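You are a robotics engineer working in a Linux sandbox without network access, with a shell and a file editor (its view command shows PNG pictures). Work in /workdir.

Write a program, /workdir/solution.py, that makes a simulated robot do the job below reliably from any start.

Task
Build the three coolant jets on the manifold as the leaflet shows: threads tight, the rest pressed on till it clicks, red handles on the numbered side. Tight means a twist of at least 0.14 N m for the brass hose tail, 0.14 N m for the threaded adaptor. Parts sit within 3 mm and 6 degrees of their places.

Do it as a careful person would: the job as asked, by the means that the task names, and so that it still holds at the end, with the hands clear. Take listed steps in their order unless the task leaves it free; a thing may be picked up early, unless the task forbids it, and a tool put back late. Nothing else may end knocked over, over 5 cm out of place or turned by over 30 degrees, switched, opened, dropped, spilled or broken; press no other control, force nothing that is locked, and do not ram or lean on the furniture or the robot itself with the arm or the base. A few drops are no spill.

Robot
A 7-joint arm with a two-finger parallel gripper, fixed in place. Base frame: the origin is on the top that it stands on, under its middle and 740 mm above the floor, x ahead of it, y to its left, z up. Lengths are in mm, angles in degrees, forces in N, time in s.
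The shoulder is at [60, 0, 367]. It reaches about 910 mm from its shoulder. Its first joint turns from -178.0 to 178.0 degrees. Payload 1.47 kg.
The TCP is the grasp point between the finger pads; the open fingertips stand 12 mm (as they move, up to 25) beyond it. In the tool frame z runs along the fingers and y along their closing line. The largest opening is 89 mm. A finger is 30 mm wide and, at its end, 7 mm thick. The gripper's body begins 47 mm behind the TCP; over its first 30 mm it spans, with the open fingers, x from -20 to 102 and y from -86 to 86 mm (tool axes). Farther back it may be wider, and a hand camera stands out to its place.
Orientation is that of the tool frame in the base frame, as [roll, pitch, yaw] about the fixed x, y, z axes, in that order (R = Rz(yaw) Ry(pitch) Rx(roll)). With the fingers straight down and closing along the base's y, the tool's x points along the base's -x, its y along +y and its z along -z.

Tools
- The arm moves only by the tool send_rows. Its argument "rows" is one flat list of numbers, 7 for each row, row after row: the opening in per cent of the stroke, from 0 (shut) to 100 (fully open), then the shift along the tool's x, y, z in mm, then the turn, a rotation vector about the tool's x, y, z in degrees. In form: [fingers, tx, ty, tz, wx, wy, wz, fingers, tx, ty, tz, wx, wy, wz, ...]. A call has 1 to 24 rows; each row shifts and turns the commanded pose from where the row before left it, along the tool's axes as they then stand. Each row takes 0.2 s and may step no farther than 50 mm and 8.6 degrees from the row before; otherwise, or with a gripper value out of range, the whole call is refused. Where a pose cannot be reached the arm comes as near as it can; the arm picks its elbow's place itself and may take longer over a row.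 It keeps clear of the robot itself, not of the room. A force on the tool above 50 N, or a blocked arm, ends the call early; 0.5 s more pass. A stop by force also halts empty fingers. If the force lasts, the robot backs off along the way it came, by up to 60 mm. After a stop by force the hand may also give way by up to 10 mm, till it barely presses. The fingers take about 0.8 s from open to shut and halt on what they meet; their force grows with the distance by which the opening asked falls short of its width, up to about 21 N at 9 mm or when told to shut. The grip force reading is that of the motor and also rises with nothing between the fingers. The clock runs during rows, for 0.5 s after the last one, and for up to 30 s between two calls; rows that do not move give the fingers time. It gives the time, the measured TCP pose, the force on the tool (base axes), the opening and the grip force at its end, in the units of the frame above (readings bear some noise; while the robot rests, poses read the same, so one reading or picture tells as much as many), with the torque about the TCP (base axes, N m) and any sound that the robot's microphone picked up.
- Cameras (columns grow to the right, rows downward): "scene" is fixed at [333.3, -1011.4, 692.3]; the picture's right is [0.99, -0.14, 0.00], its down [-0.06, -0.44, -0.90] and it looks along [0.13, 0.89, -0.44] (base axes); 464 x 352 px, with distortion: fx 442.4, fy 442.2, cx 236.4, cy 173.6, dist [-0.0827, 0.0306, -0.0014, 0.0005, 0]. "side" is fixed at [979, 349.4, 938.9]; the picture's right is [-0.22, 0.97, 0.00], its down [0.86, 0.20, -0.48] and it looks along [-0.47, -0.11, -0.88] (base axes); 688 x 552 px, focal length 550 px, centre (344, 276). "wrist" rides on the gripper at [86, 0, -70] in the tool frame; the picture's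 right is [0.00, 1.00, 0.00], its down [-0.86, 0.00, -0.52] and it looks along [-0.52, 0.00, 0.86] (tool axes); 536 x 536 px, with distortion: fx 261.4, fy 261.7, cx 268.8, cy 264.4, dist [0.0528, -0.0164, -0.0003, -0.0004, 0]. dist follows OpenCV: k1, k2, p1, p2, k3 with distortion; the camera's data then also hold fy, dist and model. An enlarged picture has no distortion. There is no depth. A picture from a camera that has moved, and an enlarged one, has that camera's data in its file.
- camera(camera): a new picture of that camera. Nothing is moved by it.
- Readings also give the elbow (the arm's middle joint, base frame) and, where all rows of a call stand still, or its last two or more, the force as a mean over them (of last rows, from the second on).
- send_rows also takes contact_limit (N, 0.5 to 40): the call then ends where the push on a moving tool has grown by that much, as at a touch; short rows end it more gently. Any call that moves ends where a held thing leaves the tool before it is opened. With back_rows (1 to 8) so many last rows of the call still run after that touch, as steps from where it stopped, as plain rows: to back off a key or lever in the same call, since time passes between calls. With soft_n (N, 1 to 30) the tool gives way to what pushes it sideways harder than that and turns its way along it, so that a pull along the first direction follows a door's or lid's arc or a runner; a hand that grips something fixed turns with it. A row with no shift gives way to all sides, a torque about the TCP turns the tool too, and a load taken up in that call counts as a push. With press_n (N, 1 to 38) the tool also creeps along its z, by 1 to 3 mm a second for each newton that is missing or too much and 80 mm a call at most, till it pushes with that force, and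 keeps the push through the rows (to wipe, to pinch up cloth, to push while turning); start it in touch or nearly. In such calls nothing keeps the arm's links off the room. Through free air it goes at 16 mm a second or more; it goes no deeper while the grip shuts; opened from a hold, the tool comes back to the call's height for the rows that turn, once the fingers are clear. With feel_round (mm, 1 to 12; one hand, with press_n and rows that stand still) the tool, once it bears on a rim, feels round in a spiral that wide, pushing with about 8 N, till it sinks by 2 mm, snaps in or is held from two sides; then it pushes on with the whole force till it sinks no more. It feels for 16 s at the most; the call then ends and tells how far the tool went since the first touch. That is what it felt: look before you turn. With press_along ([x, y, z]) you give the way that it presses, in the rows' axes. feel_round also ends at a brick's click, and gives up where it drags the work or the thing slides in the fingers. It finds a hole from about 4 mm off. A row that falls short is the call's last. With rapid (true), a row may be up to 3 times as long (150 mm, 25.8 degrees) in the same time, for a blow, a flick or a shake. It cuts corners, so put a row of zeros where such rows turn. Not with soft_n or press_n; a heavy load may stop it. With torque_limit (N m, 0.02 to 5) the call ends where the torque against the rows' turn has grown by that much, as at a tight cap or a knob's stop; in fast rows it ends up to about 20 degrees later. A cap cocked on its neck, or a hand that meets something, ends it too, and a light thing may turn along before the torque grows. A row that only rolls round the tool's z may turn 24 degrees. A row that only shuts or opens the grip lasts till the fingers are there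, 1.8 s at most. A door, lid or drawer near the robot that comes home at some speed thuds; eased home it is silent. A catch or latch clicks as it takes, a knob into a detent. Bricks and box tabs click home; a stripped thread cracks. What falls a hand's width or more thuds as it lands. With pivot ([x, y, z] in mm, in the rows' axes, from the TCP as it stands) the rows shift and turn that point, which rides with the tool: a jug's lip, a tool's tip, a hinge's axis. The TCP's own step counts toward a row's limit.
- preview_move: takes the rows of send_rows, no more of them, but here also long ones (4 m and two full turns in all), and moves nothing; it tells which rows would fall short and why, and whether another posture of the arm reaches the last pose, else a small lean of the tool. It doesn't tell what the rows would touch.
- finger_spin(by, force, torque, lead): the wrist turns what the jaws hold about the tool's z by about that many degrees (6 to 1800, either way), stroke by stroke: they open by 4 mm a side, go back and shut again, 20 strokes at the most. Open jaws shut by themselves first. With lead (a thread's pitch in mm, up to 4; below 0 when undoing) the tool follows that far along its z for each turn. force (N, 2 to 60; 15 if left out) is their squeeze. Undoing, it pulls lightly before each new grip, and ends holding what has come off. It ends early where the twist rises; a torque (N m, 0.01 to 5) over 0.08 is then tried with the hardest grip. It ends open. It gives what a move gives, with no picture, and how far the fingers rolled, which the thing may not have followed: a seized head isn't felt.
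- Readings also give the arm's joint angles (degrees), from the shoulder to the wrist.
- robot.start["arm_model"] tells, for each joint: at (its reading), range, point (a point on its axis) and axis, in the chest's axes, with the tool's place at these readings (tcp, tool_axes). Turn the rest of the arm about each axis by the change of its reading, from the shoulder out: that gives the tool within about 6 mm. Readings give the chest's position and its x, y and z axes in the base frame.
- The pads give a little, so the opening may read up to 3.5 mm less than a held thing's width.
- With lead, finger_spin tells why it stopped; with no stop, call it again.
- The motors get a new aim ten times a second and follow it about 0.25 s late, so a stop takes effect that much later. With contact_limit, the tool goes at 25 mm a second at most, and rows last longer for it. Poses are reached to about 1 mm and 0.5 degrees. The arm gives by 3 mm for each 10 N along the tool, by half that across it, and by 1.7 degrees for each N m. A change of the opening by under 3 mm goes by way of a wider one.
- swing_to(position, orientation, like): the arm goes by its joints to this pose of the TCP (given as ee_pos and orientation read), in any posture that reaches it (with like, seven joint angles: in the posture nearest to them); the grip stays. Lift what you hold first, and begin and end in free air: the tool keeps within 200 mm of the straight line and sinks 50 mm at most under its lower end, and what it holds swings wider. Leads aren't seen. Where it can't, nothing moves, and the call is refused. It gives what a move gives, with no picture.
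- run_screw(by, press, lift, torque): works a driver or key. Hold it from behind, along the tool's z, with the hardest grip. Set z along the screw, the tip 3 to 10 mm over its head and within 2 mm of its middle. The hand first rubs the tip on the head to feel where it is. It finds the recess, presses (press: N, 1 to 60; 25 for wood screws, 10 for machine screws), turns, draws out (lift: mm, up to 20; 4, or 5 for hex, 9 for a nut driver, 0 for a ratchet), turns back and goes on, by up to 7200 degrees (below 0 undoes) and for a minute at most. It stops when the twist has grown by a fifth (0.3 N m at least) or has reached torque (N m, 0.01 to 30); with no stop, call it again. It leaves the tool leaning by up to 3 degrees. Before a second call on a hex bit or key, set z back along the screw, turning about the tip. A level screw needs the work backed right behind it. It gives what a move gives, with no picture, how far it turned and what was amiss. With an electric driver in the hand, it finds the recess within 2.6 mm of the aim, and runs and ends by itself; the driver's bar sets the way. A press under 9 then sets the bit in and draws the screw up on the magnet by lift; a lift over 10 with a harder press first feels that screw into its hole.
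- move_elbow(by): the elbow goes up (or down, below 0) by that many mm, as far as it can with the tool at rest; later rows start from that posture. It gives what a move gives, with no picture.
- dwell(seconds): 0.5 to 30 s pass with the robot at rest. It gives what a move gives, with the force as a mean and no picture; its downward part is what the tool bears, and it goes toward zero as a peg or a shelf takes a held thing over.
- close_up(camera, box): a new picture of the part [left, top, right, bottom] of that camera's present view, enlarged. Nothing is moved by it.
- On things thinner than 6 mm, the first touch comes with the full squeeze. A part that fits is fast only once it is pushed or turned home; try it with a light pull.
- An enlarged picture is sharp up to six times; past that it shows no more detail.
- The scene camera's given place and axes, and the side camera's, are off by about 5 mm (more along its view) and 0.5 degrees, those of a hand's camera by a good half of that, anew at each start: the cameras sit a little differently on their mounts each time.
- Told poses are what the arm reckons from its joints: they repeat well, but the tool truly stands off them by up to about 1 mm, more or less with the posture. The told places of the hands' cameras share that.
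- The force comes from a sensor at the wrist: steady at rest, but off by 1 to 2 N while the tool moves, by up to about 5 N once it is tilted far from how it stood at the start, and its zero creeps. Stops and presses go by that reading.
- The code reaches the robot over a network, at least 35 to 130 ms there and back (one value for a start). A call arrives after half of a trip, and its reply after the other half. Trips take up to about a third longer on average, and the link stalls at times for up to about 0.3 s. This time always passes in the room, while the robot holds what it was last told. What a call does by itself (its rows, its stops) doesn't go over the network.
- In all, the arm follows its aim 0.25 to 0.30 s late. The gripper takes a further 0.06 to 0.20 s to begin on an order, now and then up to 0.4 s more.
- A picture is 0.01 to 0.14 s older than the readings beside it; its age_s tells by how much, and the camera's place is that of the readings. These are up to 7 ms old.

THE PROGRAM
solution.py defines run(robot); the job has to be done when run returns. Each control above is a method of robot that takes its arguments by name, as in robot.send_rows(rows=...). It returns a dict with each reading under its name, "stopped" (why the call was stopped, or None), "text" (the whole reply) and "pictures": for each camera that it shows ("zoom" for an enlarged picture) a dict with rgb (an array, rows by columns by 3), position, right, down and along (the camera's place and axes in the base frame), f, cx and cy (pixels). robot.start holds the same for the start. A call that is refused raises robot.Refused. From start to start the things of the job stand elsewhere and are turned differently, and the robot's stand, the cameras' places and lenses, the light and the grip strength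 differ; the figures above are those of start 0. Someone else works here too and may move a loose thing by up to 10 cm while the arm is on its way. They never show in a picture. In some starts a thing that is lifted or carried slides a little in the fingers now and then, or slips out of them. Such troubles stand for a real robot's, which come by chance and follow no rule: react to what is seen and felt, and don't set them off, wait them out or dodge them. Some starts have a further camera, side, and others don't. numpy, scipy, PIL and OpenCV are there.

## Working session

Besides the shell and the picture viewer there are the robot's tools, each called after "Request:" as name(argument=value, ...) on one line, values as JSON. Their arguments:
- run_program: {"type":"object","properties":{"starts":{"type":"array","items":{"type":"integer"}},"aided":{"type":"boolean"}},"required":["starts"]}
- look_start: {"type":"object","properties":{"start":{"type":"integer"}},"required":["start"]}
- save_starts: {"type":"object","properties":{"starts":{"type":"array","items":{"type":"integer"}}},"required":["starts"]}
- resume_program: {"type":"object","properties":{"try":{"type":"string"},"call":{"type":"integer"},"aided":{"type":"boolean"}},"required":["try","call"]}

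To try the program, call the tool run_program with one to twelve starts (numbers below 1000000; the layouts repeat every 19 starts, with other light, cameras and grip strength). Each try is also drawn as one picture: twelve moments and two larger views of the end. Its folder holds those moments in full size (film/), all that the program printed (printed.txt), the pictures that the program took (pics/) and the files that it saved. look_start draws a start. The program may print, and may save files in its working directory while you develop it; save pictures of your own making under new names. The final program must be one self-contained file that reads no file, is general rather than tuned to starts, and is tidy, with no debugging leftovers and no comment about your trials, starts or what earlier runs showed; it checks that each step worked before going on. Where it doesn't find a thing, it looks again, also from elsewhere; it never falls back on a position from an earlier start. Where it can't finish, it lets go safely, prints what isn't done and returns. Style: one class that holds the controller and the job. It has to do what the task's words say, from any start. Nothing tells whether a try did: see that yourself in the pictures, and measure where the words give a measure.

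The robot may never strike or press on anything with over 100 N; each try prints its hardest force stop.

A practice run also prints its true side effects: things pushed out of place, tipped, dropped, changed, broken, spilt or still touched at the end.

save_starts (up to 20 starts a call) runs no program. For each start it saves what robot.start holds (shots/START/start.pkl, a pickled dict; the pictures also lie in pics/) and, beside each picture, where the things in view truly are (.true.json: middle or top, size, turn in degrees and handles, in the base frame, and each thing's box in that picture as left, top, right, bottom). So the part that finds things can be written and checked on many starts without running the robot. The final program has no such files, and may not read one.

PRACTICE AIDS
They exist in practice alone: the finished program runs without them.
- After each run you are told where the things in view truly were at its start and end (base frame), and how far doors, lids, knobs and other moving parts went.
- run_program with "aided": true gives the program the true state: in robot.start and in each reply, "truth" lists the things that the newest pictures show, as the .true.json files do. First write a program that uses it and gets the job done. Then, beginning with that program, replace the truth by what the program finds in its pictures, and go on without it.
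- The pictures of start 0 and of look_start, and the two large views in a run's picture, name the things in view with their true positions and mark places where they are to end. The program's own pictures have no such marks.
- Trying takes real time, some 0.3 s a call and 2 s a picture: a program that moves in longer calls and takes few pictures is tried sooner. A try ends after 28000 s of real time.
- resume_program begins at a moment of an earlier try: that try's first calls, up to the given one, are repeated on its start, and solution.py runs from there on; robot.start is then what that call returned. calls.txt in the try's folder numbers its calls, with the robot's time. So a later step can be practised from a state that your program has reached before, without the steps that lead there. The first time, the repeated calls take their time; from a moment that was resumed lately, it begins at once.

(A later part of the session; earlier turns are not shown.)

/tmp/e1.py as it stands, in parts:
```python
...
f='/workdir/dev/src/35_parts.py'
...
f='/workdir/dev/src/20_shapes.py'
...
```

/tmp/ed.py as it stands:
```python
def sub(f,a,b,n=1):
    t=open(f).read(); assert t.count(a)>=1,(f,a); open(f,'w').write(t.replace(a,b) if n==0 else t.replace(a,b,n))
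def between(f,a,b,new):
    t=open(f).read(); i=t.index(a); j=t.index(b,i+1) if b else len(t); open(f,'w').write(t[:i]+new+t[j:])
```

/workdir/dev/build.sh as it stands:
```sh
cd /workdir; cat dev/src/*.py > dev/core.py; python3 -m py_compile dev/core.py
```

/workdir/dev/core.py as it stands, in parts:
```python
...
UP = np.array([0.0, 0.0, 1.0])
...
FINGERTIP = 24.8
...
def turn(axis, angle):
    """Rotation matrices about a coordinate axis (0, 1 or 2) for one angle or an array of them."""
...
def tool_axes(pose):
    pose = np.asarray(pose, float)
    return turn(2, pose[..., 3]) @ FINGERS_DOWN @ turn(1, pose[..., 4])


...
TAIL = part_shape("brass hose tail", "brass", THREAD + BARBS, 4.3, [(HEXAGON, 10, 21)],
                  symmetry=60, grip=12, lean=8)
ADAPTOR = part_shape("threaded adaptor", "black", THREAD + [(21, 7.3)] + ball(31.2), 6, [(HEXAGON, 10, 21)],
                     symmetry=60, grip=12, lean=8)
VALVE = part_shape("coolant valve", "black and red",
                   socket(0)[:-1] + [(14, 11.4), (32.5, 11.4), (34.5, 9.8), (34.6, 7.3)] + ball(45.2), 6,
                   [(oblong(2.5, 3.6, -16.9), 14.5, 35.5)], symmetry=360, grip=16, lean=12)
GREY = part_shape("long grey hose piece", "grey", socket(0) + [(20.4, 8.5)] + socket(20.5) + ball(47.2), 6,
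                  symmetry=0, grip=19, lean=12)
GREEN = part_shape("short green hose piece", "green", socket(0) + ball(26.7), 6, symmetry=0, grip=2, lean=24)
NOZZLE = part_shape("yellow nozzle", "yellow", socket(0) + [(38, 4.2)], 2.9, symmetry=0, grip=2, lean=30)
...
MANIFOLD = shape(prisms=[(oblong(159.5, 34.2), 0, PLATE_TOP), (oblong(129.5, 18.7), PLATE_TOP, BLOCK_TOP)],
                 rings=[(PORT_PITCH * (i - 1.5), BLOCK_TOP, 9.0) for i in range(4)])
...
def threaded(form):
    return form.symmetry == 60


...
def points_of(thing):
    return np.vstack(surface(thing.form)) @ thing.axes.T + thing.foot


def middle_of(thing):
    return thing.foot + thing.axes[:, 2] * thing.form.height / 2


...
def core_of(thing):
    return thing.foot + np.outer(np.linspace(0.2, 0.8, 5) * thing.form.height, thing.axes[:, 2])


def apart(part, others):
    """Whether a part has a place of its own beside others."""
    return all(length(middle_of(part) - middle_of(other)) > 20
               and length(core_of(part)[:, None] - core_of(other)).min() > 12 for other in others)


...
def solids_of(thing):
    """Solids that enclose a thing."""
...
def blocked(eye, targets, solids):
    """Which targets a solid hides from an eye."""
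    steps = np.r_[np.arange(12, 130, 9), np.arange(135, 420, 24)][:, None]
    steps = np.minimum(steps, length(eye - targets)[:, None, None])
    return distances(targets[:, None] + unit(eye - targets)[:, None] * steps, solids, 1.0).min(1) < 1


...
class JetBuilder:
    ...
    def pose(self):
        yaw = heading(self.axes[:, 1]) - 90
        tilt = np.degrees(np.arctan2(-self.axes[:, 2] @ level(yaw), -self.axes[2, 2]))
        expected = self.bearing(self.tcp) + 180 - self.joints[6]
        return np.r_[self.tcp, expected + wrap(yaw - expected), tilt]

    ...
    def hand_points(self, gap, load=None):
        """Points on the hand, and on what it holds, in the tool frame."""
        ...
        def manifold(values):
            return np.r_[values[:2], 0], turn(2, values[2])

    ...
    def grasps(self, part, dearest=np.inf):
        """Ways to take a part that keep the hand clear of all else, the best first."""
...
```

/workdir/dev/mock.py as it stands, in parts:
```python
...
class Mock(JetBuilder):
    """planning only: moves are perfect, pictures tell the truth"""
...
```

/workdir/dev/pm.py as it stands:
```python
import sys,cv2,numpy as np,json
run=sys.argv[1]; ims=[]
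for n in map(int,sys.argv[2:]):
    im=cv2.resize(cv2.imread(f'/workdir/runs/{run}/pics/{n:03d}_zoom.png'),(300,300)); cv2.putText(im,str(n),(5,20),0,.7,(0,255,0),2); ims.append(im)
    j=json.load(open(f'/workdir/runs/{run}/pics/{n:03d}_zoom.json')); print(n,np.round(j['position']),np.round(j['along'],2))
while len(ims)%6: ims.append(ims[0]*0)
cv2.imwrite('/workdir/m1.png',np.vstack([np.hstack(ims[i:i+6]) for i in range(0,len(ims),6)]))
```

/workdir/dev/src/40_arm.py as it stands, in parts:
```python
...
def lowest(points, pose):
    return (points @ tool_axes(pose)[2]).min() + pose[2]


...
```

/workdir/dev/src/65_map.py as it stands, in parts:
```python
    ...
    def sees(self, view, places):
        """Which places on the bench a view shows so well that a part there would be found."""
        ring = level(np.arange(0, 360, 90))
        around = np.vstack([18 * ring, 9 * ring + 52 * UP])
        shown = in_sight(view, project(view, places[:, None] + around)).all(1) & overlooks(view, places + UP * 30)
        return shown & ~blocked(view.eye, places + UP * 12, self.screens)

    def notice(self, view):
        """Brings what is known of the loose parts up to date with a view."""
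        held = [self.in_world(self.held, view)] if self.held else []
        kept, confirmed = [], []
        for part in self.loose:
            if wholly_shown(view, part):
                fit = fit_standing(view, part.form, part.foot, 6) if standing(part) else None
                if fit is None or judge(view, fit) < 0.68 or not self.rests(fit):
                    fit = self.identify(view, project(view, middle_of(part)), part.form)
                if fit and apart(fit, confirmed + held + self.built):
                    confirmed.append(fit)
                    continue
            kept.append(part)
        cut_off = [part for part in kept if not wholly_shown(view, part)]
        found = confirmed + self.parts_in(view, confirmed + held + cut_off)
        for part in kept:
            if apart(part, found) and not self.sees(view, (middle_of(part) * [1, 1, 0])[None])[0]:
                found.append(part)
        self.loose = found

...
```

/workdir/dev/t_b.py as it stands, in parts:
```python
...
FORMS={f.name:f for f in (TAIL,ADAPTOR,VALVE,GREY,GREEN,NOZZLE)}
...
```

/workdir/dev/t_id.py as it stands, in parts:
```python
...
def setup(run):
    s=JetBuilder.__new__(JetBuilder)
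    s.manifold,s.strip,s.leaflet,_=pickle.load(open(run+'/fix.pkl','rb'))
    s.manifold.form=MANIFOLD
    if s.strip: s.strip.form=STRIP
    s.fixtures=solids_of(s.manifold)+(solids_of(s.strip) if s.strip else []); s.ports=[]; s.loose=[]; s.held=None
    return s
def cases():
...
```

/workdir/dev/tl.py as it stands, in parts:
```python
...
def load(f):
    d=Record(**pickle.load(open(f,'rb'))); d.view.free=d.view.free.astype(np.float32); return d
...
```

View /workdir/m1.png

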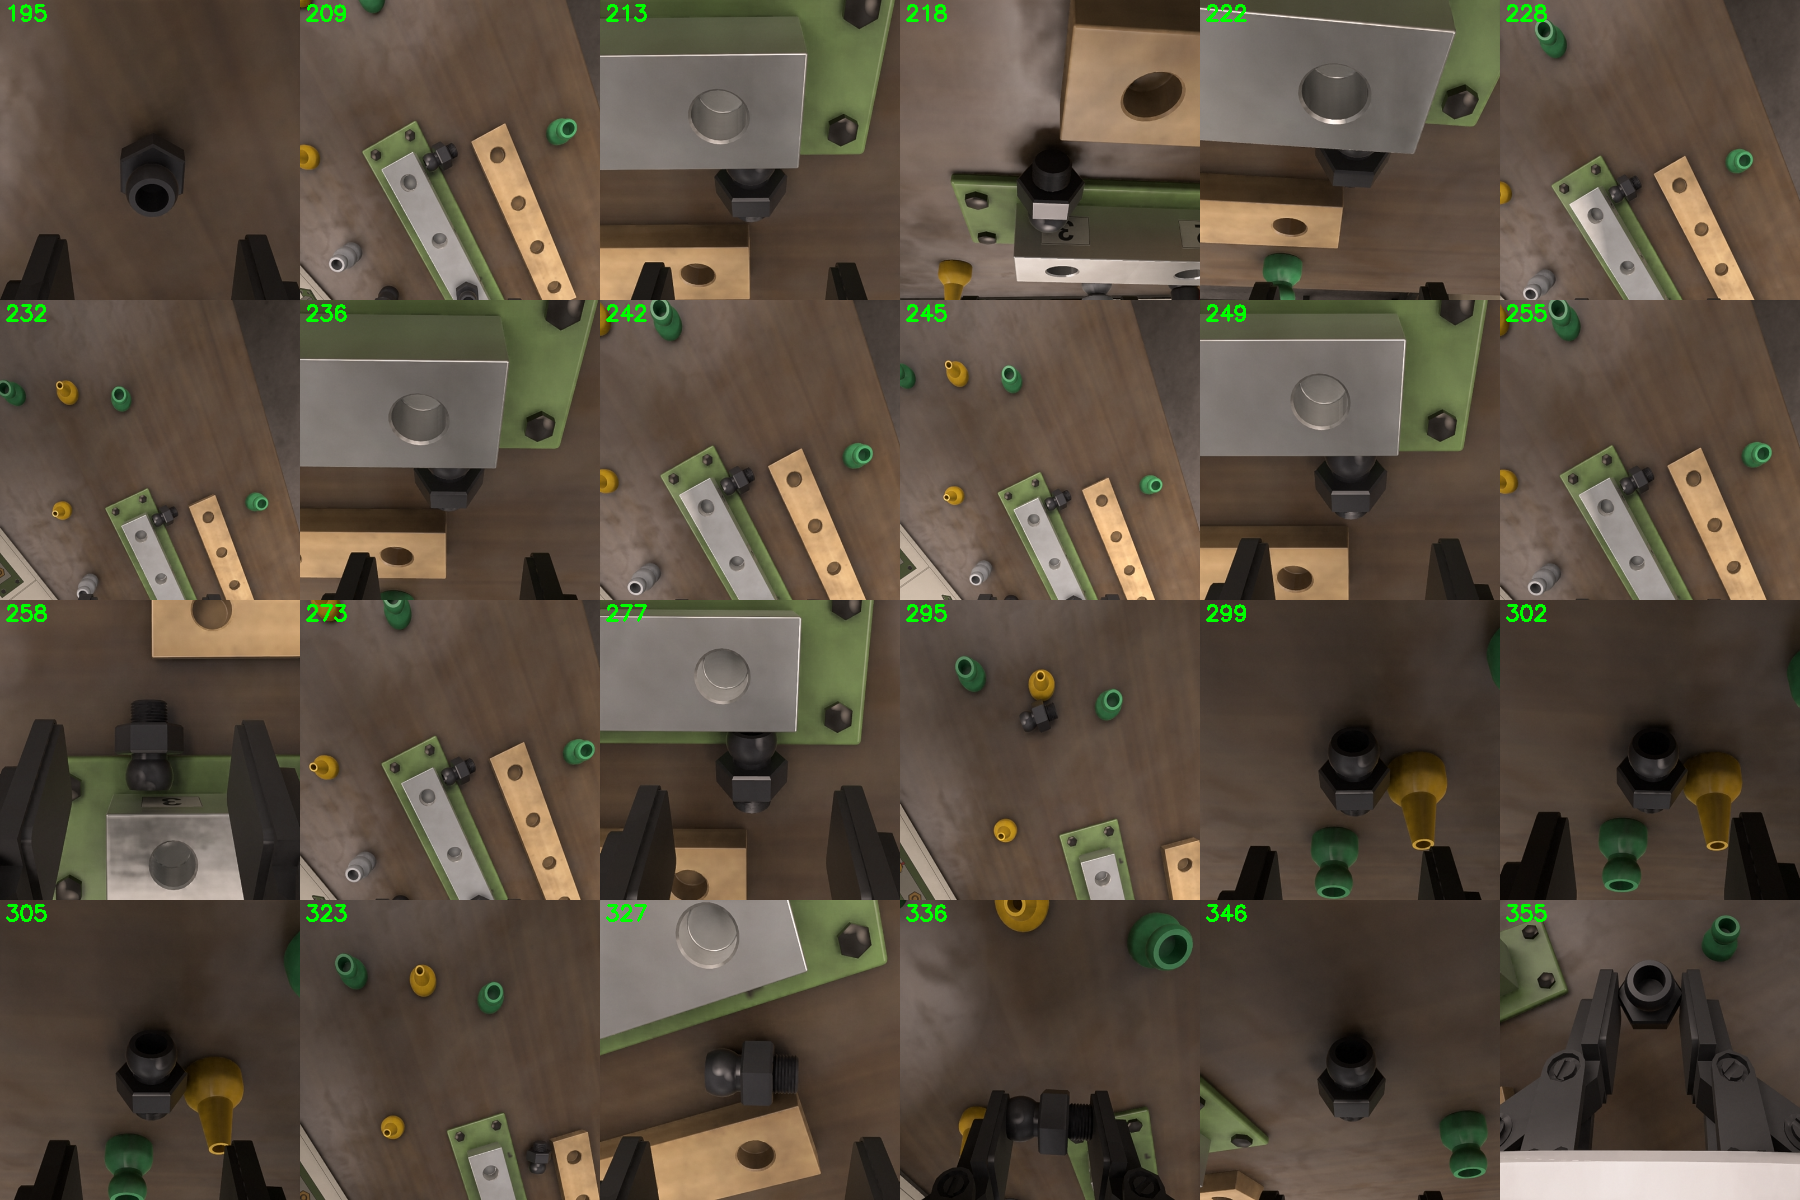

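```bash
cd /workdir/dev; cat slips.py; python slips.py 2>&1 | tail -60; sed -n 150,235p src/40_arm.py
```

```text
import glob,re,numpy as np
for f in sorted(glob.glob('/workdir/runs/0*/log.txt')):
    L=open(f).read().split('\n'); lastpick=None; lastpos=None; task=''
    for i,l in enumerate(L):
        if l.startswith('=='): task=l
        m=re.match(r' pick v\d+ #\d+ \[([^\]]*)\]',l)
        if m: lastpick=np.array(m.group(1).split(),float)
        if 'slipped out' in l and l.startswith('>>>'):
            m=re.search(r'#\d+ send_r \[([^\]]*)\].*left the tool',L[i-1]) or re.search(r'#\d+ send_r \[([^\]]*)\].*left the tool',L[i-2])
            pos=np.array(m.group(1).split(','),float) if m else None
            nxt=next((x for x in L[i+1:] if x.startswith((' pick',' shove','==','>>> Not'))),'')
            m=re.match(r' pick v\d+ #\d+ \[([^\]]*)\]',nxt); end=np.array(m.group(1).split(),float) if m else None
            d=None if pos is None or end is None else round(float(np.linalg.norm((end-pos)[:2])))
            print(f.split('/')[-2],l[25:50],'from',lastpick,'at',pos,'end',end,'d',d,re.findall(r'tilt [\d.]+',nxt))
014_start27 brass hose tail slipped o from [590.2 290.6  14.7] at None end [579.2 381.9  14.1] d None ['tilt 94.4']
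016_start50 brass hose tail slipped o from None at [517.3 160.3  98.6] end [524.8 146.8  13.7] d 15 ['tilt 92.6']
016_start50 short green hose piece sl from [419.7 523.3   0. ] at [402.4 410.6 129.8] end [416.  504.7  -0. ] d 95 ['tilt 0.0']
016_start51 coolant valve slipped out from [ 300.  -589.4   -0. ] at [ 274.8 -504.5  169.4] end [ 300.8 -587.5    0. ] d 87 ['tilt 0.0']
016_start51 short green hose piece sl from [168.7 -56.    0. ] at None end [ 389.4 -130.9    0. ] d None ['tilt 0.0']
020_start60 threaded adaptor slipped  from [394.  -91.2   0. ] at None end [310.  -78.2  14.3] d None ['tilt 94.3']
020_start60 coolant valve slipped out from [ 306.3 -113.7    0. ] at None end [ 403.4 -384.7    0. ] d None ['tilt 0.0']
021_start65 coolant valve slipped out from [276.5  88.6   0. ] at None end [522.4   5.7   0. ] d None ['tilt 0.0']
021_start65 long grey hose piece slip from [373.2   3.4   0. ] at None end [373.2 -70.2   0. ] d None ['tilt 0.0']
021_start65 short green hose piece sl from [360.7 254.5   0. ] at None end [437.3 366.8   0. ] d None ['tilt 0.0']
021_start65 yellow nozzle slipped out from [573. 382.   0.] at None end [578.5 320.8  14.6] d None ['tilt 104.3']
029_start101 brass hose tail slipped o from None at None end None d None []
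031_start103 brass hose tail slipped o from None at [610.4 312.6  51.4] end [598.5 275.   13.9] d 39 ['tilt 93.7']
031_start103 brass hose tail slipped o from None at [610.7 314.9  63.5] end [598.5 275.   13.9] d 42 ['tilt 93.7']
031_start103 brass hose tail slipped o from None at [608.5 309.8  60.5] end [598.5 275.   13.9] d 36 ['tilt 93.7']
031_start106 brass hose tail slipped o from [ 213.2 -189.8    0. ] at [ 292.5 -134.5   99.5] end [ 231.3 -151.    14.2] d 63 ['tilt 94.6']
031_start99 coolant valve slipped out from [ -10.5 -181.8    0. ] at None end [ 113.7 -265.6   13. ] d None ['tilt 92.0']
031_start99 long grey hose piece slip from [353.5 -24.8   0. ] at [ 498.  -147.3  170.8] end [ 459.7 -129.2   20.5] d 42 ['tilt 103.3']
031_start99 short green hose piece sl from [ 696.6 -189.3    0. ] at [ 514.  -164.5  195.2] end [ 624.4 -209.2    0. ] d 119 ['tilt 0.0']
032_start109 short green hose piece sl from [704.4 -74.2   0. ] at [ 552.2 -197.   194.4] end [672.1 -36.   13.5] d 201 ['tilt 95.7']
032_start109 short green hose piece sl from [710.7 -90.3  13.7] at [ 606.5 -309.8  106.1] end None d None []
032_start112 brass hose tail slipped o from None at [ 341.9 -182.7   99.2] end [ 345.6 -179.8    0. ] d 5 ['tilt 0.0']
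035_start119 long grey hose piece slip from [ 218.3 -382.1    0. ] at None end None d None []
035_start119 short green hose piece sl from [ 634.8 -238.7   -0. ] at None end None d None []
035_start119 short green hose piece sl from [ 689.6 -194.3    0. ] at None end None d None []
035_start119 short green hose piece sl from [ 704.8 -134.7    0. ] at None end None d None []
035_start119 yellow nozzle slipped out from [ 584.8 -108.     0. ] at None end [ 489.1 -255.     6. ] d None ['tilt 0.0']
035_start119 yellow nozzle slipped out from [ 646.9 -106.1    0. ] at None end None d None []
035_start119 yellow nozzle slipped out from [ 223.6 -273.7    0. ] at None end None d None []
037_start202 brass hose tail slipped o from None at None end [536.9 145.3  13.9] d None ['tilt 93.8']
037_start207 long grey hose piece slip from [371.4 142.    0. ] at [269.9 -24.5 103.2] end [214.5  16.   -0. ] d 69 ['tilt 0.0']
046_start400 threaded adaptor slipped  from [706.  324.5   0. ] at None end [512.6 401.9  15.1] d None ['tilt 97.4']
046_start400 coolant valve slipped out from [ 230.9 -181.5   -0. ] at [ 317.2 -175.1  170.1] end [ 263.3 -215.7   -0. ] d 67 ['tilt 0.0']
046_start400 short green hose piece sl from [652. 281.   0.] at [542.6 251.7 195.9] end [729.  208.8  13.2] d 191 ['tilt 94.0']
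046_start406 long grey hose piece slip from [320.4 174.8   0. ] at [271.9 390.5 220.8] end None d None []
        for height in np.arange(-14, 30, 4) if lays else heights:
            for offset in np.arange(-3, 22, 6) if abs(tilt) < 60 else np.arange(-15, 7, 1.0):
                foot = corner - up * height + side * offset
                x, z = (foot[k] + up[k] * along + side[k] * across for k in (0, 2))
                beyond = np.maximum(abs(x) - 15, z - FINGERTIP)
                width = 2 * half[beyond < 1].max(initial=0)
                cover = -beyond[(across == 0) & (2 * half > width - 0.8)]
                if width > 12 and (cover > 1).sum() >= 5:
                    contact = np.clip(np.clip(cover, 0, 6).sum() / 12, 1.5, 10)
                    direct = tilt == 0 and height == form.grip and abs(foot[0]) < 7
                    cost = (10 * (not direct) + 10 * lays + abs(tilt) / 12 + (26 - width) / 6 + 6 / contact
                            + abs(height - form.grip) / 30 + abs(foot[0]) / 10 * (tilt == 0))
                    grips.append(Record(tilt=tilt, foot=foot, width=width, direct=direct, lays=lays, ends=False,
                                        cost=cost))
        for offset in (0, 4, -4, -8) if abs(tilt) < 55 else ():
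            middle = corner + up * 9.5 + side * (max(0.0, 15 - 0.38 * abs(tilt)) + offset)
            grips.append(Record(tilt=tilt, middle=middle, width=form.height, direct=False, lays=True, ends=True,
                                cost=27 + abs(tilt) / 12 + abs(offset) / 4))
    return sorted(grips, key=lambda grip: grip.cost)


def grip_poses(part, grip):
    """The tool poses at which a grip takes a part as it stands or lies."""
    axis, form, tilts = part.axes[:, 2], part.form, grip.tilt
    own = heading(part.axes[:, 0])
    if grip.ends:
        yaws = heading(axis) + np.array([] if standing(part) else [90, -90])
    elif not standing(part):
        yaws, tilts = heading(axis) + np.array([180, 0]), grip.tilt + np.array([-1, 1]) * lean_of(part)
    elif threaded(form):
        yaws = own + np.arange(30, 390, 60.0)
    elif form is VALVE and grip.direct:
        yaws = own + 90 + np.array([0, 8, -8, 15, -15])
    else:
        yaws = own + np.arange(0, 360, 15.0)
    poses = np.c_[np.zeros((len(yaws), 3)), yaws, np.broadcast_to(tilts, yaws.shape)]
    place, in_tool = (middle_of(part), grip.middle) if grip.ends else (part.foot, grip.foot)
    poses[:, :3] = place - tool_axes(poses) @ in_tool
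    if grip.ends:
        poses[:, 2] += max(0.0, points_of(part)[:, 2].min() + 11.5 - place[2])
    return poses[(poses[:, 4] > LEAST_TILT - 4) & (poses[:, 4] <= MOST_TILT)]


def placing_pose(held, place, yaw):
    """The tool pose that stands a held part on a place, or lays it there if the tool can't tilt so far."""
    upright = np.degrees(np.arctan2(held.axes[0, 2], -held.axes[2, 2]))
    tilt, anchor = np.clip(upright, LEAST_TILT, MOST_TILT), held.foot
    if abs(held.axes[1, 2]) > 0.7:
        tilt, anchor = held.tilt, middle_of(held)
    elif abs(upright - tilt) > held.form.lean + 5:
        tilt, anchor = upright - np.sign(upright) * LYING_LEAN, middle_of(held)
    pose = np.array([0, 0, 0, yaw, tilt])
    pose[:3] = np.r_[(place - tool_axes(pose) @ anchor)[:2], place[2] - lowest(points_of(held), pose)]
    return pose


def lowest(points, pose):
    return (points @ tool_axes(pose)[2]).min() + pose[2]


def hover_over(pose, points, way=UP):
    """The pose at travelling height from which to come in on a pose."""
    return np.r_[pose[:3] + way / way[2] * max(TRAVEL_FLOOR - lowest(points, pose), 25), pose[3:]]


def ways_in(pose, points):
    """Ways to come in on a pose: straight down, along the fingers, or along the bench and under something."""
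    yield [hover_over(pose, points), pose]
    if abs(pose[4]) > 5:
        back = -tool_axes(pose)[:, 2]
        yield [hover_over(pose, points, back), pose]
        aside = np.r_[pose[:3] + 60 * unit(back * [1, 1, 0]) + 4 * UP, pose[3:]]
        yield [hover_over(aside, points), aside, pose]


def blocked(eye, targets, solids):
    """Which targets a solid hides from an eye."""
    steps = np.r_[np.arange(12, 130, 9), np.arange(135, 420, 24)][:, None]
    steps = np.minimum(steps, length(eye - targets)[:, None, None])
    return distances(targets[:, None] + unit(eye - targets)[:, None] * steps, solids, 1.0).min(1) < 1


STAND = [solid((-5, 45, 80), (136, 176, 21)), solid((0, 0, 30), (0, 0, 30), radius=112),
         solid((60, 0, 108), (0, 0, 8), radius=66), solid((60, 0, 265), (0, 0, 165), radius=56),
         solid((-95, 170, 600), (0, 0, 500), radius=45)]
```

```bash
cd /workdir; cat > dev/far.py <<'EOF'
import sys,glob,json,numpy as np
for run in sys.argv[1:]:
    F=sorted(glob.glob(f'/workdir/runs/{run}/pics/*_zoom.json'),key=lambda f:int(f.split('/')[-1].split('_')[0]))
    print(run,' '.join(f.split('/')[-1].split('_')[0]+('*' if json.load(open(f))['position'][2]>318 else '') for f in F))
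EOF
python dev/far.py 047_start411 047_start418 047_start417
```

```text
047_start411 005* 010 013 018 021 027* 031* 035* 040* 044* 050* 055 065 074 101 106 115 126 135 141 165 172 181 186 212 216 225 230 252 256 265 275 284 297 304 312 323 332 345 348 359 369 379 393 397 405 419 422 430 440 449 462 466 475 484 494 507 513 523* 526 534 549 553 561 575 578 586 596 605 618 625 634 652 655 663 682 688 696 715
047_start418 005* 009 012 017 020 026* 030* 034* 038* 042* 048* 054* 059 068 074 101 109 118 124 158 163 173 183 192 197 223 227 236 246 255 260 283 287 295 309 312 320 334 338 349* 355 363 373 381 395 402 410 425 428 437 447 455 468 474 484 493 502 515 518 527 541 544 553 567 570 579 588 597 614 620 629 647 651 659 676 682 690 700 709 728
047_start417 005* 009 012 017 020 026* 030* 034* 038* 044* 049* 053* 057* 063 069* 073 082 087 111 118 127 132 155 160 168 174 195 200 208 219 227 235 258 261 271 285 288 297 306 315 329 332 342 351 355 364 377 381 385 393 402 411 425 428 436 450 453 461 470 479 492 495 503 516 520 528 541 547 556 568 577 590 593 603 622 625 633 653 659 668 687
```

```bash
cd /workdir; python dev/pm.py 047_start411 507 513 523 526 534 549 >/dev/null; cp m1.png /tmp/a.png; python dev/pm.py 047_start418 320 334 338 349 355 363 > /dev/null; cp m1.png /tmp/b.png; python dev/pm.py 047_start417 053 057 063 069 073 082 > /dev/null; python -c "
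import cv2,numpy as np
cv2.imwrite('/workdir/m1.png',np.vstack([cv2.imread(f) for f in ('/tmp/a.png','/tmp/b.png','/workdir/m1.png')]))"; awk '$1>=470 && $1<=492' runs/047_start411/calls.txt | tr '\n' ';'; echo; awk '$1>=310 && $1<=335' runs/047_start418/calls.txt | tr '\n' ';'
```

```text
470 1009.1 s send_rows;471 1010.4 s send_rows;472 1010.6 s preview_move;473 1012.9 s send_rows;474 1013.0 s close_up;475 1028.4 s preview_move;476 1030.6 s send_rows;477 1030.8 s close_up;478 1031.4 s preview_move;479 1033.0 s send_rows;480 1036.5 s send_rows;481 1037.8 s send_rows;482 1039.7 s send_rows;483 1039.8 s preview_move;484 1044.7 s send_rows;485 1044.8 s close_up;486 1047.2 s send_rows;487 1048.4 s send_rows;488 1049.7 s send_rows;489 1050.8 s send_rows;490 1051.9 s send_rows;491 1053.0 s send_rows;492 1054.0 s send_rows;
310 654.5 s close_up;311 670.9 s swing_to;312 672.2 s send_rows;313 672.4 s preview_move;314 675.6 s send_rows;315 675.7 s close_up;316 684.6 s preview_move;317 688.0 s send_rows;318 691.5 s send_rows;319 693.0 s send_rows;320 695.0 s send_rows;321 695.3 s preview_move;322 700.9 s send_rows;323 700.9 s close_up;324 707.1 s preview_move;325 708.5 s send_rows;326 710.4 s send_rows;327 712.4 s send_rows;328 713.6 s send_rows;329 715.6 s send_rows;330 715.7 s preview_move;331 717.4 s send_rows;332 717.4 s close_up;333 718.0 s preview_move;334 719.4 s send_rows;335 722.9 s send_rows;
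```

View /workdir/m1.png

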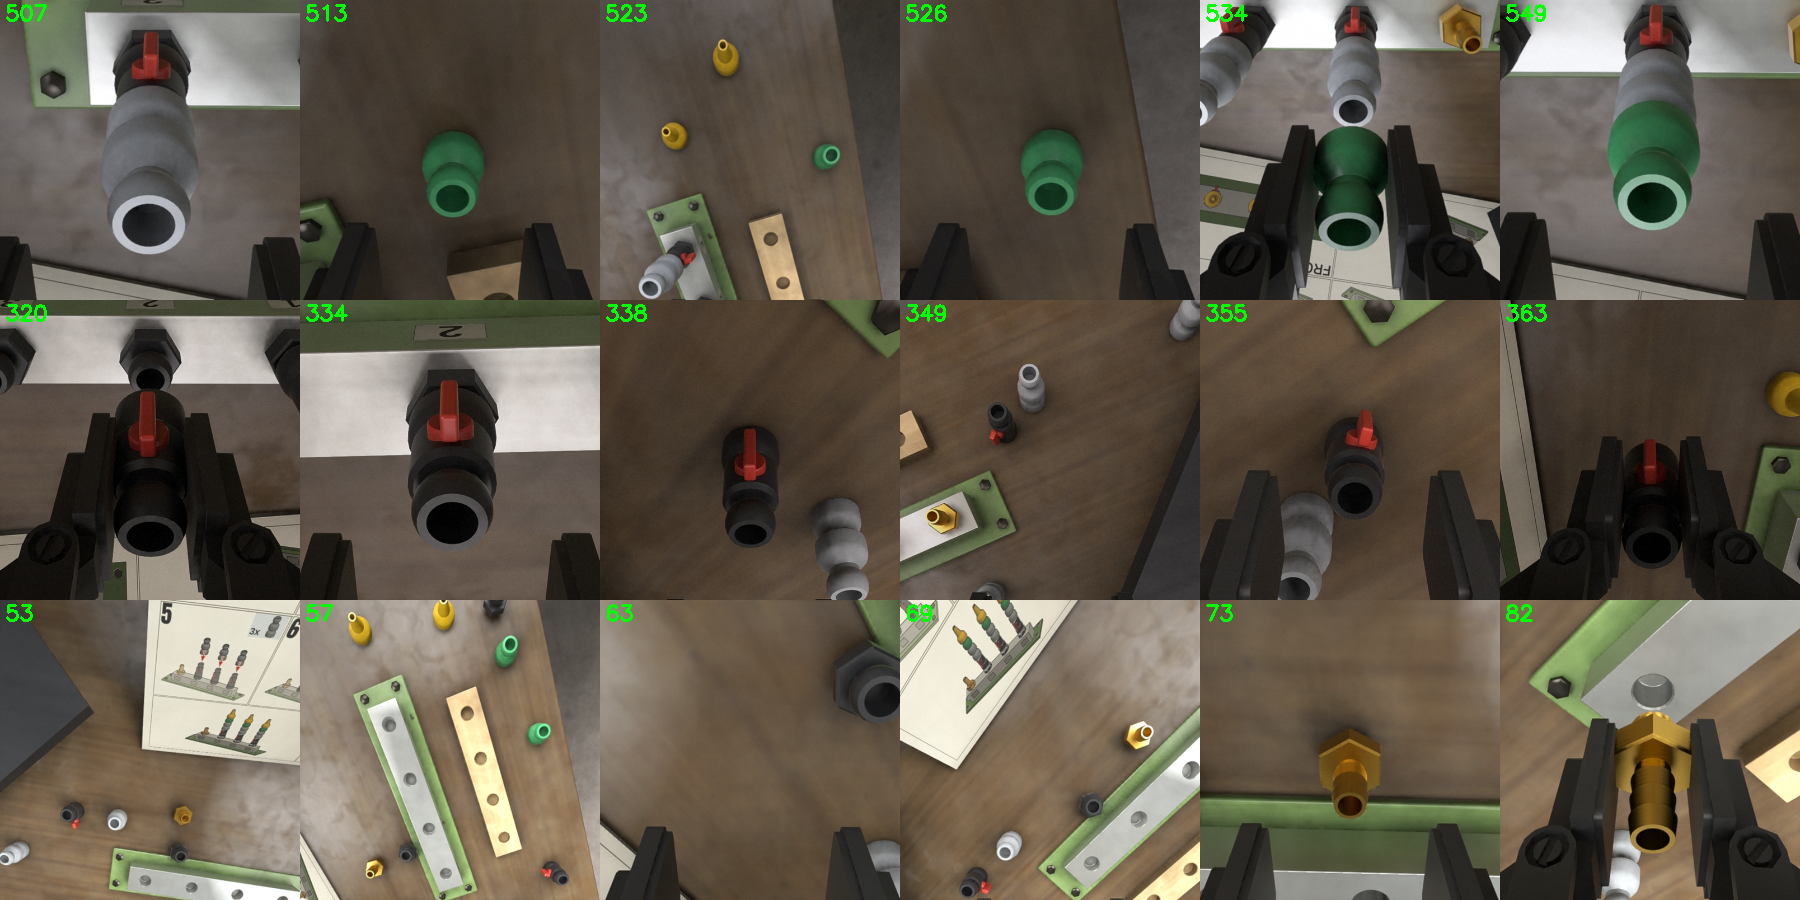

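```bash
cd /workdir/dev; sed -n 112,160p src/40_arm.py; cat > /tmp/t2.py <<'EOF'
import sys; sys.path.insert(0,'/workdir/dev')
from mock import *
np.set_printoptions(precision=1,suppress=True,linewidth=200)
s=Mock(14); s.notes=[]
for form in (ADAPTOR,TAIL,GREEN,NOZZLE,GREY,VALVE):
  for yaw in (90,200):
    axes=turn(2,yaw)@turn(1,95)@turn(2,30)
    p=Record(form=form,foot=np.array([560.,-330,14]),axes=axes); p.foot[2]-=points_of(p)[:,2].min()
    s.loose=[p]
    for g in islice(s.grasps(p),1):
        ax=tool_axes(g.pose); load=Record(form=form,foot=(p.foot-g.pose[:3])@ax,axes=ax.T@p.axes)
        zs=(10,15.5,21) if threaded(form) else (1.5,5,9)
        print(form.name[-10:],yaw,'tilt',g.pose[4].round(),'gt',g.grip.tilt,'lays',g.grip.lays,'w %.1f'%g.grip.width,'low %.1f'%lowest(s.hand_points(g.grip.width),g.pose),'axis pts (x, depth)',[(round(float(q[0]),1),round(float(FINGERTIP-q[2]),1)) for q in [load.foot+load.axes[:,2]*z for z in zs]])
EOF
python /tmp/t2.py
```

```text
def distances(clouds, solids, cap=30.0):
    """The least distance from each cloud of points to each solid, up to a cap."""
    result = np.full((len(clouds), len(solids)), cap)
    low, high = clouds.min(1), clouds.max(1)
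    for k, body in enumerate(solids):
        near = ((low < body.high + cap) & (high > body.low - cap)).all(1)
        if near.any():
            local = np.maximum(abs((clouds[near] - body.centre) @ body.axes) - body.half, 0)
            side = np.maximum(np.hypot(local[..., 0], local[..., 1]) - body.radius, 0)
            result[near, k] = np.minimum(np.hypot(side, local[..., 2]).min(1), cap)
    return result


def carried(points, poses):
    """Where points of the tool frame are at each pose."""
    return points @ np.swapaxes(tool_axes(poses), 1, 2) + poses[:, None, :3]


def grips_of(form):
    """Ways to hold a part that squeeze it squarely, the best first.

    A grip gives the part's foot in the tool frame and the tool's tilt at which the part is upright.
    The direct ones are fit for mounting it; those that lay it can only move it on its side. One that
    takes a lying part by its ends gives the part's middle and the tool's own tilt instead.
    """
    along, across = np.meshgrid(np.arange(0.25, form.height, 0.5), np.arange(-12, 12.1))
    radius = np.interp(along, *form.profile.T)
    radius[threaded(form) & (along > 10) & (along < 21)] = 12.5
    half = np.sqrt(np.maximum(radius ** 2 - across ** 2, 0))
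    grips = []
    leaning = MOST_TILT + np.arange(0, form.lean + 1, 4)
    for tilt in (0, 12, -12, 24, -24, 34, -34, 44, -42, 54, 60, *leaning, 90, 106, 125, -90, -106):
        up, side = turn(1, -tilt) @ -UP, turn(1, -tilt)[:, 0] * (1 if tilt >= 0 else -1)
        corner = np.array([-15 if tilt >= 0 else 15, 0, FINGERTIP])
        lays = abs(tilt) > MOST_TILT + form.lean or tilt < LEAST_TILT
        heights = np.union1d(np.arange(2, 42, 4 if abs(tilt) < 60 else 2), form.grip)
        for height in np.arange(-14, 30, 4) if lays else heights:
            for offset in np.arange(-3, 22, 6) if abs(tilt) < 60 else np.arange(-15, 7, 1.0):
                foot = corner - up * height + side * offset
                x, z = (foot[k] + up[k] * along + side[k] * across for k in (0, 2))
                beyond = np.maximum(abs(x) - 15, z - FINGERTIP)
                width = 2 * half[beyond < 1].max(initial=0)
                cover = -beyond[(across == 0) & (2 * half > width - 0.8)]
                if width > 12 and (cover > 1).sum() >= 5:
                    contact = np.clip(np.clip(cover, 0, 6).sum() / 12, 1.5, 10)
                    direct = tilt == 0 and height == form.grip and abs(foot[0]) < 7
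                    cost = (10 * (not direct) + 10 * lays + abs(tilt) / 12 + (26 - width) / 6 + 6 / contact
ed adaptor 90 tilt 0.0 gt 0 lays True w 36.5 low 5.8 axis pts (x, depth) [(0.0, 10.2), (0.0, 9.7), (0.0, 9.3)]
ed adaptor 200 tilt 0.0 gt 0 lays True w 36.5 low 5.8 axis pts (x, depth) [(4.0, 10.2), (4.0, 9.7), (4.0, 9.3)]
 hose tail 90 tilt -41.0 gt 54 lays False w 13.2 low 9.8 axis pts (x, depth) [(-12.7, -16.8), (-8.2, -13.6), (-3.8, -10.4)]
 hose tail 200 tilt 0.0 gt 0 lays True w 46.6 low 6.6 axis pts (x, depth) [(-0.0, 10.7), (-0.0, 10.2), (-0.0, 9.7)]
hose piece 90 tilt 0.0 gt 0 lays True w 32.0 low 2.8 axis pts (x, depth) [(-8.0, 10.8), (-8.0, 10.5), (-8.0, 10.1)]
hose piece 200 tilt 0.0 gt 0 lays True w 32.0 low 2.8 axis pts (x, depth) [(4.0, 10.8), (4.0, 10.5), (4.0, 10.1)]
low nozzle 90 tilt 0.0 gt 0 lays True w 38.0 low 3.1 axis pts (x, depth) [(0.0, 11.0), (0.0, 10.7), (0.0, 10.4)]
low nozzle 200 tilt 0.0 gt 0 lays True w 38.0 low 3.1 axis pts (x, depth) [(4.0, 11.0), (4.0, 10.7), (4.0, 10.4)]
hose piece 90 tilt 53.0 gt -42 lays False w 19.5 low 3.4 axis pts (x, depth) [(22.9, -31.2), (20.6, -28.6), (17.9, -25.6)]
hose piece 200 tilt 0.0 gt 0 lays True w 52.5 low 6.1 axis pts (x, depth) [(0.0, 11.7), (0.0, 11.4), (0.0, 11.0)]
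lant valve 90 tilt 53.0 gt -42 lays False w 19.5 low 4.1 axis pts (x, depth) [(20.2, -28.2), (17.9, -25.6), (15.2, -22.7)]
lant valve 200 tilt 0.0 gt 0 lays True w 50.5 low 6.2 axis pts (x, depth) [(0.0, 11.6), (0.0, 11.3), (0.0, 10.9)]
```

```bash
cd /workdir/dev; sed -n 1,32p mock.py; cat > /tmp/t2.py <<'EOF'
import sys; sys.path.insert(0,'/workdir/dev')
from mock import *
np.set_printoptions(precision=1,suppress=True,linewidth=200)
s=Mock(14); s.notes=[]; print(s.manifold.foot,s.strip.foot)
for form in (ADAPTOR,TAIL,GREEN,NOZZLE):
  for yaw in (0,90,200):
    axes=turn(2,yaw)@turn(1,95)@turn(2,30)
    p=Record(form=form,foot=np.array([680.,-175,14]),axes=axes); p.foot[2]-=points_of(p)[:,2].min()
    s.loose=[p]
    for g in islice(s.grasps(p),1):
        ax=tool_axes(g.pose); load=Record(form=form,foot=(p.foot-g.pose[:3])@ax,axes=ax.T@p.axes)
        zs=(10,15.5,21) if threaded(form) else (1.5,5,9)
        print(form.name[-10:],yaw,'tilt',g.pose[4].round(),'gt',g.grip.tilt,'lays',g.grip.lays,'w %.1f'%g.grip.width,'low %.1f'%lowest(s.hand_points(g.grip.width),g.pose),'axis pts (x, depth)',[(round(float(q[0]),1),round(float(FINGERTIP-q[2]),1)) for q in [load.foot+load.axes[:,2]*z for z in zs]])
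EOF
python /tmp/t2.py
```

```text
from t_b import *
import json,core,os
np.set_printoptions(precision=1,suppress=True,linewidth=200)
def layout(n):
    T={}
    for f in glob.glob(f'/workdir/shots/{n}/pics/*.true.json'):
        j=json.load(open(f)); j=j if isinstance(j,list) else j.get('things',j)
        for t in j: T[(t['name'],tuple(t['centre']))]=t
    return list(T.values())
def start(n): return pickle.load(open(f'/workdir/shots/{n}/start.pkl','rb'))
if not os.path.exists('mans.pkl'):
    M={}
    for n in range(19):
        st=start(n); bars=sorted([b for p in st['pictures'].values() for b in green_bars(make_view(p),np.array([60,0,367.]))],key=lambda b:-b[0])
        _,mid,yaw=bars[0]; yaw=round(yaw/45)*45.
        if (level(yaw)@(mid-[60,0,0])<0)!=(n==13): yaw+=180
        M[n]=(mid,wrap(yaw))
    for r in glob.glob('/workdir/runs/011_*'):
        m=pickle.load(open(r+'/fix.pkl','rb'))[0]; M[int(r.split('start')[1])%19]=(m.foot,heading(m.axes[:,0]))
    pickle.dump(M,open('mans.pkl','wb'))
MANS=pickle.load(open('mans.pkl','rb'))
class Robot:
    class Refused(Exception): pass
    def __init__(s,n): s.start=start(n)
class Mock(JetBuilder):
    """planning only: moves are perfect, pictures tell the truth"""
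    def __init__(s,n):
        super().__init__(Robot(n)); s.state=dict(s.state); s.notes=[]
        foot,yaw=MANS[n]; ax=turn(2,yaw); s.manifold=Record(form=MANIFOLD,foot=foot,axes=ax); s.strip=Record(form=STRIP,foot=foot-ax[:,1]*98.8,axes=ax)
        lf=Record(foot=foot+ax@[10,200,0],axes=ax@turn(0,60))
        s.fixtures=solids_of(s.manifold)+solids_of(s.strip)+[solid(lf.foot+lf.axes@[0,150,-70],(215,156,72),lf.axes)]
        along=(s.shoulder-foot)@ax[:,0]
[ 436. -212.    0.] [ 436.  -310.8    0. ]
ed adaptor 0 tilt 0.0 gt 0 lays True w 36.5 low 5.8 axis pts (x, depth) [(0.0, 10.2), (0.0, 9.7), (-0.0, 9.3)]
ed adaptor 90 tilt -35.0 gt 60 lays False w 25.0 low 1.8 axis pts (x, depth) [(-6.6, 1.4), (-1.8, 4.2), (3.0, 6.9)]
ed adaptor 200 tilt -25.0 gt 70.0 lays False w 25.0 low 1.3 axis pts (x, depth) [(-8.2, 4.6), (-3.0, 6.5), (2.2, 8.4)]
 hose tail 0 tilt 0.0 gt 0 lays True w 46.6 low 6.6 axis pts (x, depth) [(0.0, 10.7), (0.0, 10.2), (0.0, 9.7)]
 hose tail 90 tilt -35.0 gt 60 lays False w 25.0 low 1.8 axis pts (x, depth) [(-6.6, 1.4), (-1.8, 4.2), (3.0, 6.9)]
 hose tail 200 tilt -25.0 gt 70.0 lays False w 25.0 low 1.3 axis pts (x, depth) [(-8.2, 4.6), (-3.0, 6.5), (2.2, 8.4)]
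hose piece 0 tilt -13.0 gt 82.0 lays False w 25.5 low 1.5 axis pts (x, depth) [(-16.2, 4.9), (-12.7, 5.4), (-8.8, 5.9)]
hose piece 90 tilt -17.0 gt 78.0 lays False w 25.5 low 1.5 axis pts (x, depth) [(-16.1, 2.8), (-12.7, 3.6), (-8.8, 4.4)]
hose piece 200 tilt -17.0 gt 78.0 lays False w 25.5 low 1.5 axis pts (x, depth) [(-16.1, 2.8), (-12.7, 3.6), (-8.8, 4.4)]
low nozzle 0 tilt -13.0 gt 82.0 lays False w 25.5 low 1.5 axis pts (x, depth) [(-16.2, 4.9), (-12.7, 5.4), (-8.8, 5.9)]
low nozzle 90 tilt -17.0 gt 78.0 lays False w 25.5 low 1.5 axis pts (x, depth) [(-16.1, 2.8), (-12.7, 3.6), (-8.8, 4.4)]
low nozzle 200 tilt -17.0 gt 78.0 lays False w 25.5 low 1.5 axis pts (x, depth) [(-16.1, 2.8), (-12.7, 3.6), (-8.8, 4.4)]
```

```bash
cd /workdir/dev; cat > /tmp/e4.py <<'EOF'
import sys; sys.path.insert(0,'/tmp')
from ed import *
f='/workdir/dev/src/65_map.py'
sub(f,'''            if apart(part, found) and not self.sees(view, (middle_of(part) * [1, 1, 0])[None])[0]:
                found.append(part)
''','''            screened = blocked(view.eye, core_of(part), self.screens).any()
            if apart(part, found) and (screened or not self.sees(view, (middle_of(part) * [1, 1, 0])[None])[0]):
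                found.append(part)
''')
EOF
python /tmp/e4.py; sh build.sh; cat > /tmp/t3.py <<'EOF'
# how often are true standing parts 'screened' in views where sees() is true, and the 413 case
import sys; sys.path.insert(0,'/workdir/dev')
from t_id import *
C=pickle.load(open('/tmp/cases.pkl','rb')); n=0; last=None
for f,name,c,tilt in C[::3]:
    if f!=last: s=setup(os.path.dirname(f)); v=load(f).view; last=f
    p=Record(form=FORMS[name],foot=c-UP*FORMS[name].height/2,axes=np.eye(3))
    n+=blocked(v.eye,core_of(p),s.screens).any()
print(n,len(C[::3]))
man=Record(form=MANIFOLD,foot=np.array([445.,-200,0]),axes=np.eye(3))
p=Record(form=ADAPTOR,foot=np.array([557.,-256,12]),axes=turn(2,90)@turn(1,85))
for eye in ([558,-139,144],[546,-139,112],[557,-133,133],[558,-148,156],[557,-268,202],[558,-171,174]): print(eye,blocked(np.array(eye,float),core_of(p),solids_of(man)))
EOF
python /tmp/t3.py
```

```text
0 591
[558, -139, 144] [False False False False  True]
[546, -139, 112] [False False  True  True  True]
[557, -133, 133] [False False  True  True  True]
[558, -148, 156] [False False False False  True]
[557, -268, 202] [False False False False False]
[558, -171, 174] [False False False False False]
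```

```bash
cd /workdir/dev; cat > /tmp/e5.py <<'EOF'
import sys; sys.path.insert(0,'/tmp')
from ed import *
f='/workdir/dev/src/65_map.py'
sub(f,'''            screened = blocked(view.eye, core_of(part), self.screens).any()
            if apart(part, found) and (screened or not self.sees(view, (middle_of(part) * [1, 1, 0])[None])[0]):
''','''            if apart(part, found) and not self.sees(view, (middle_of(part) * [1, 1, 0])[None])[0]:
''')
EOF
python /tmp/e5.py; sh build.sh; cmp core.py pure_v3.py && cmp core.py ../solution.py && echo identical
```

```text
identical
```

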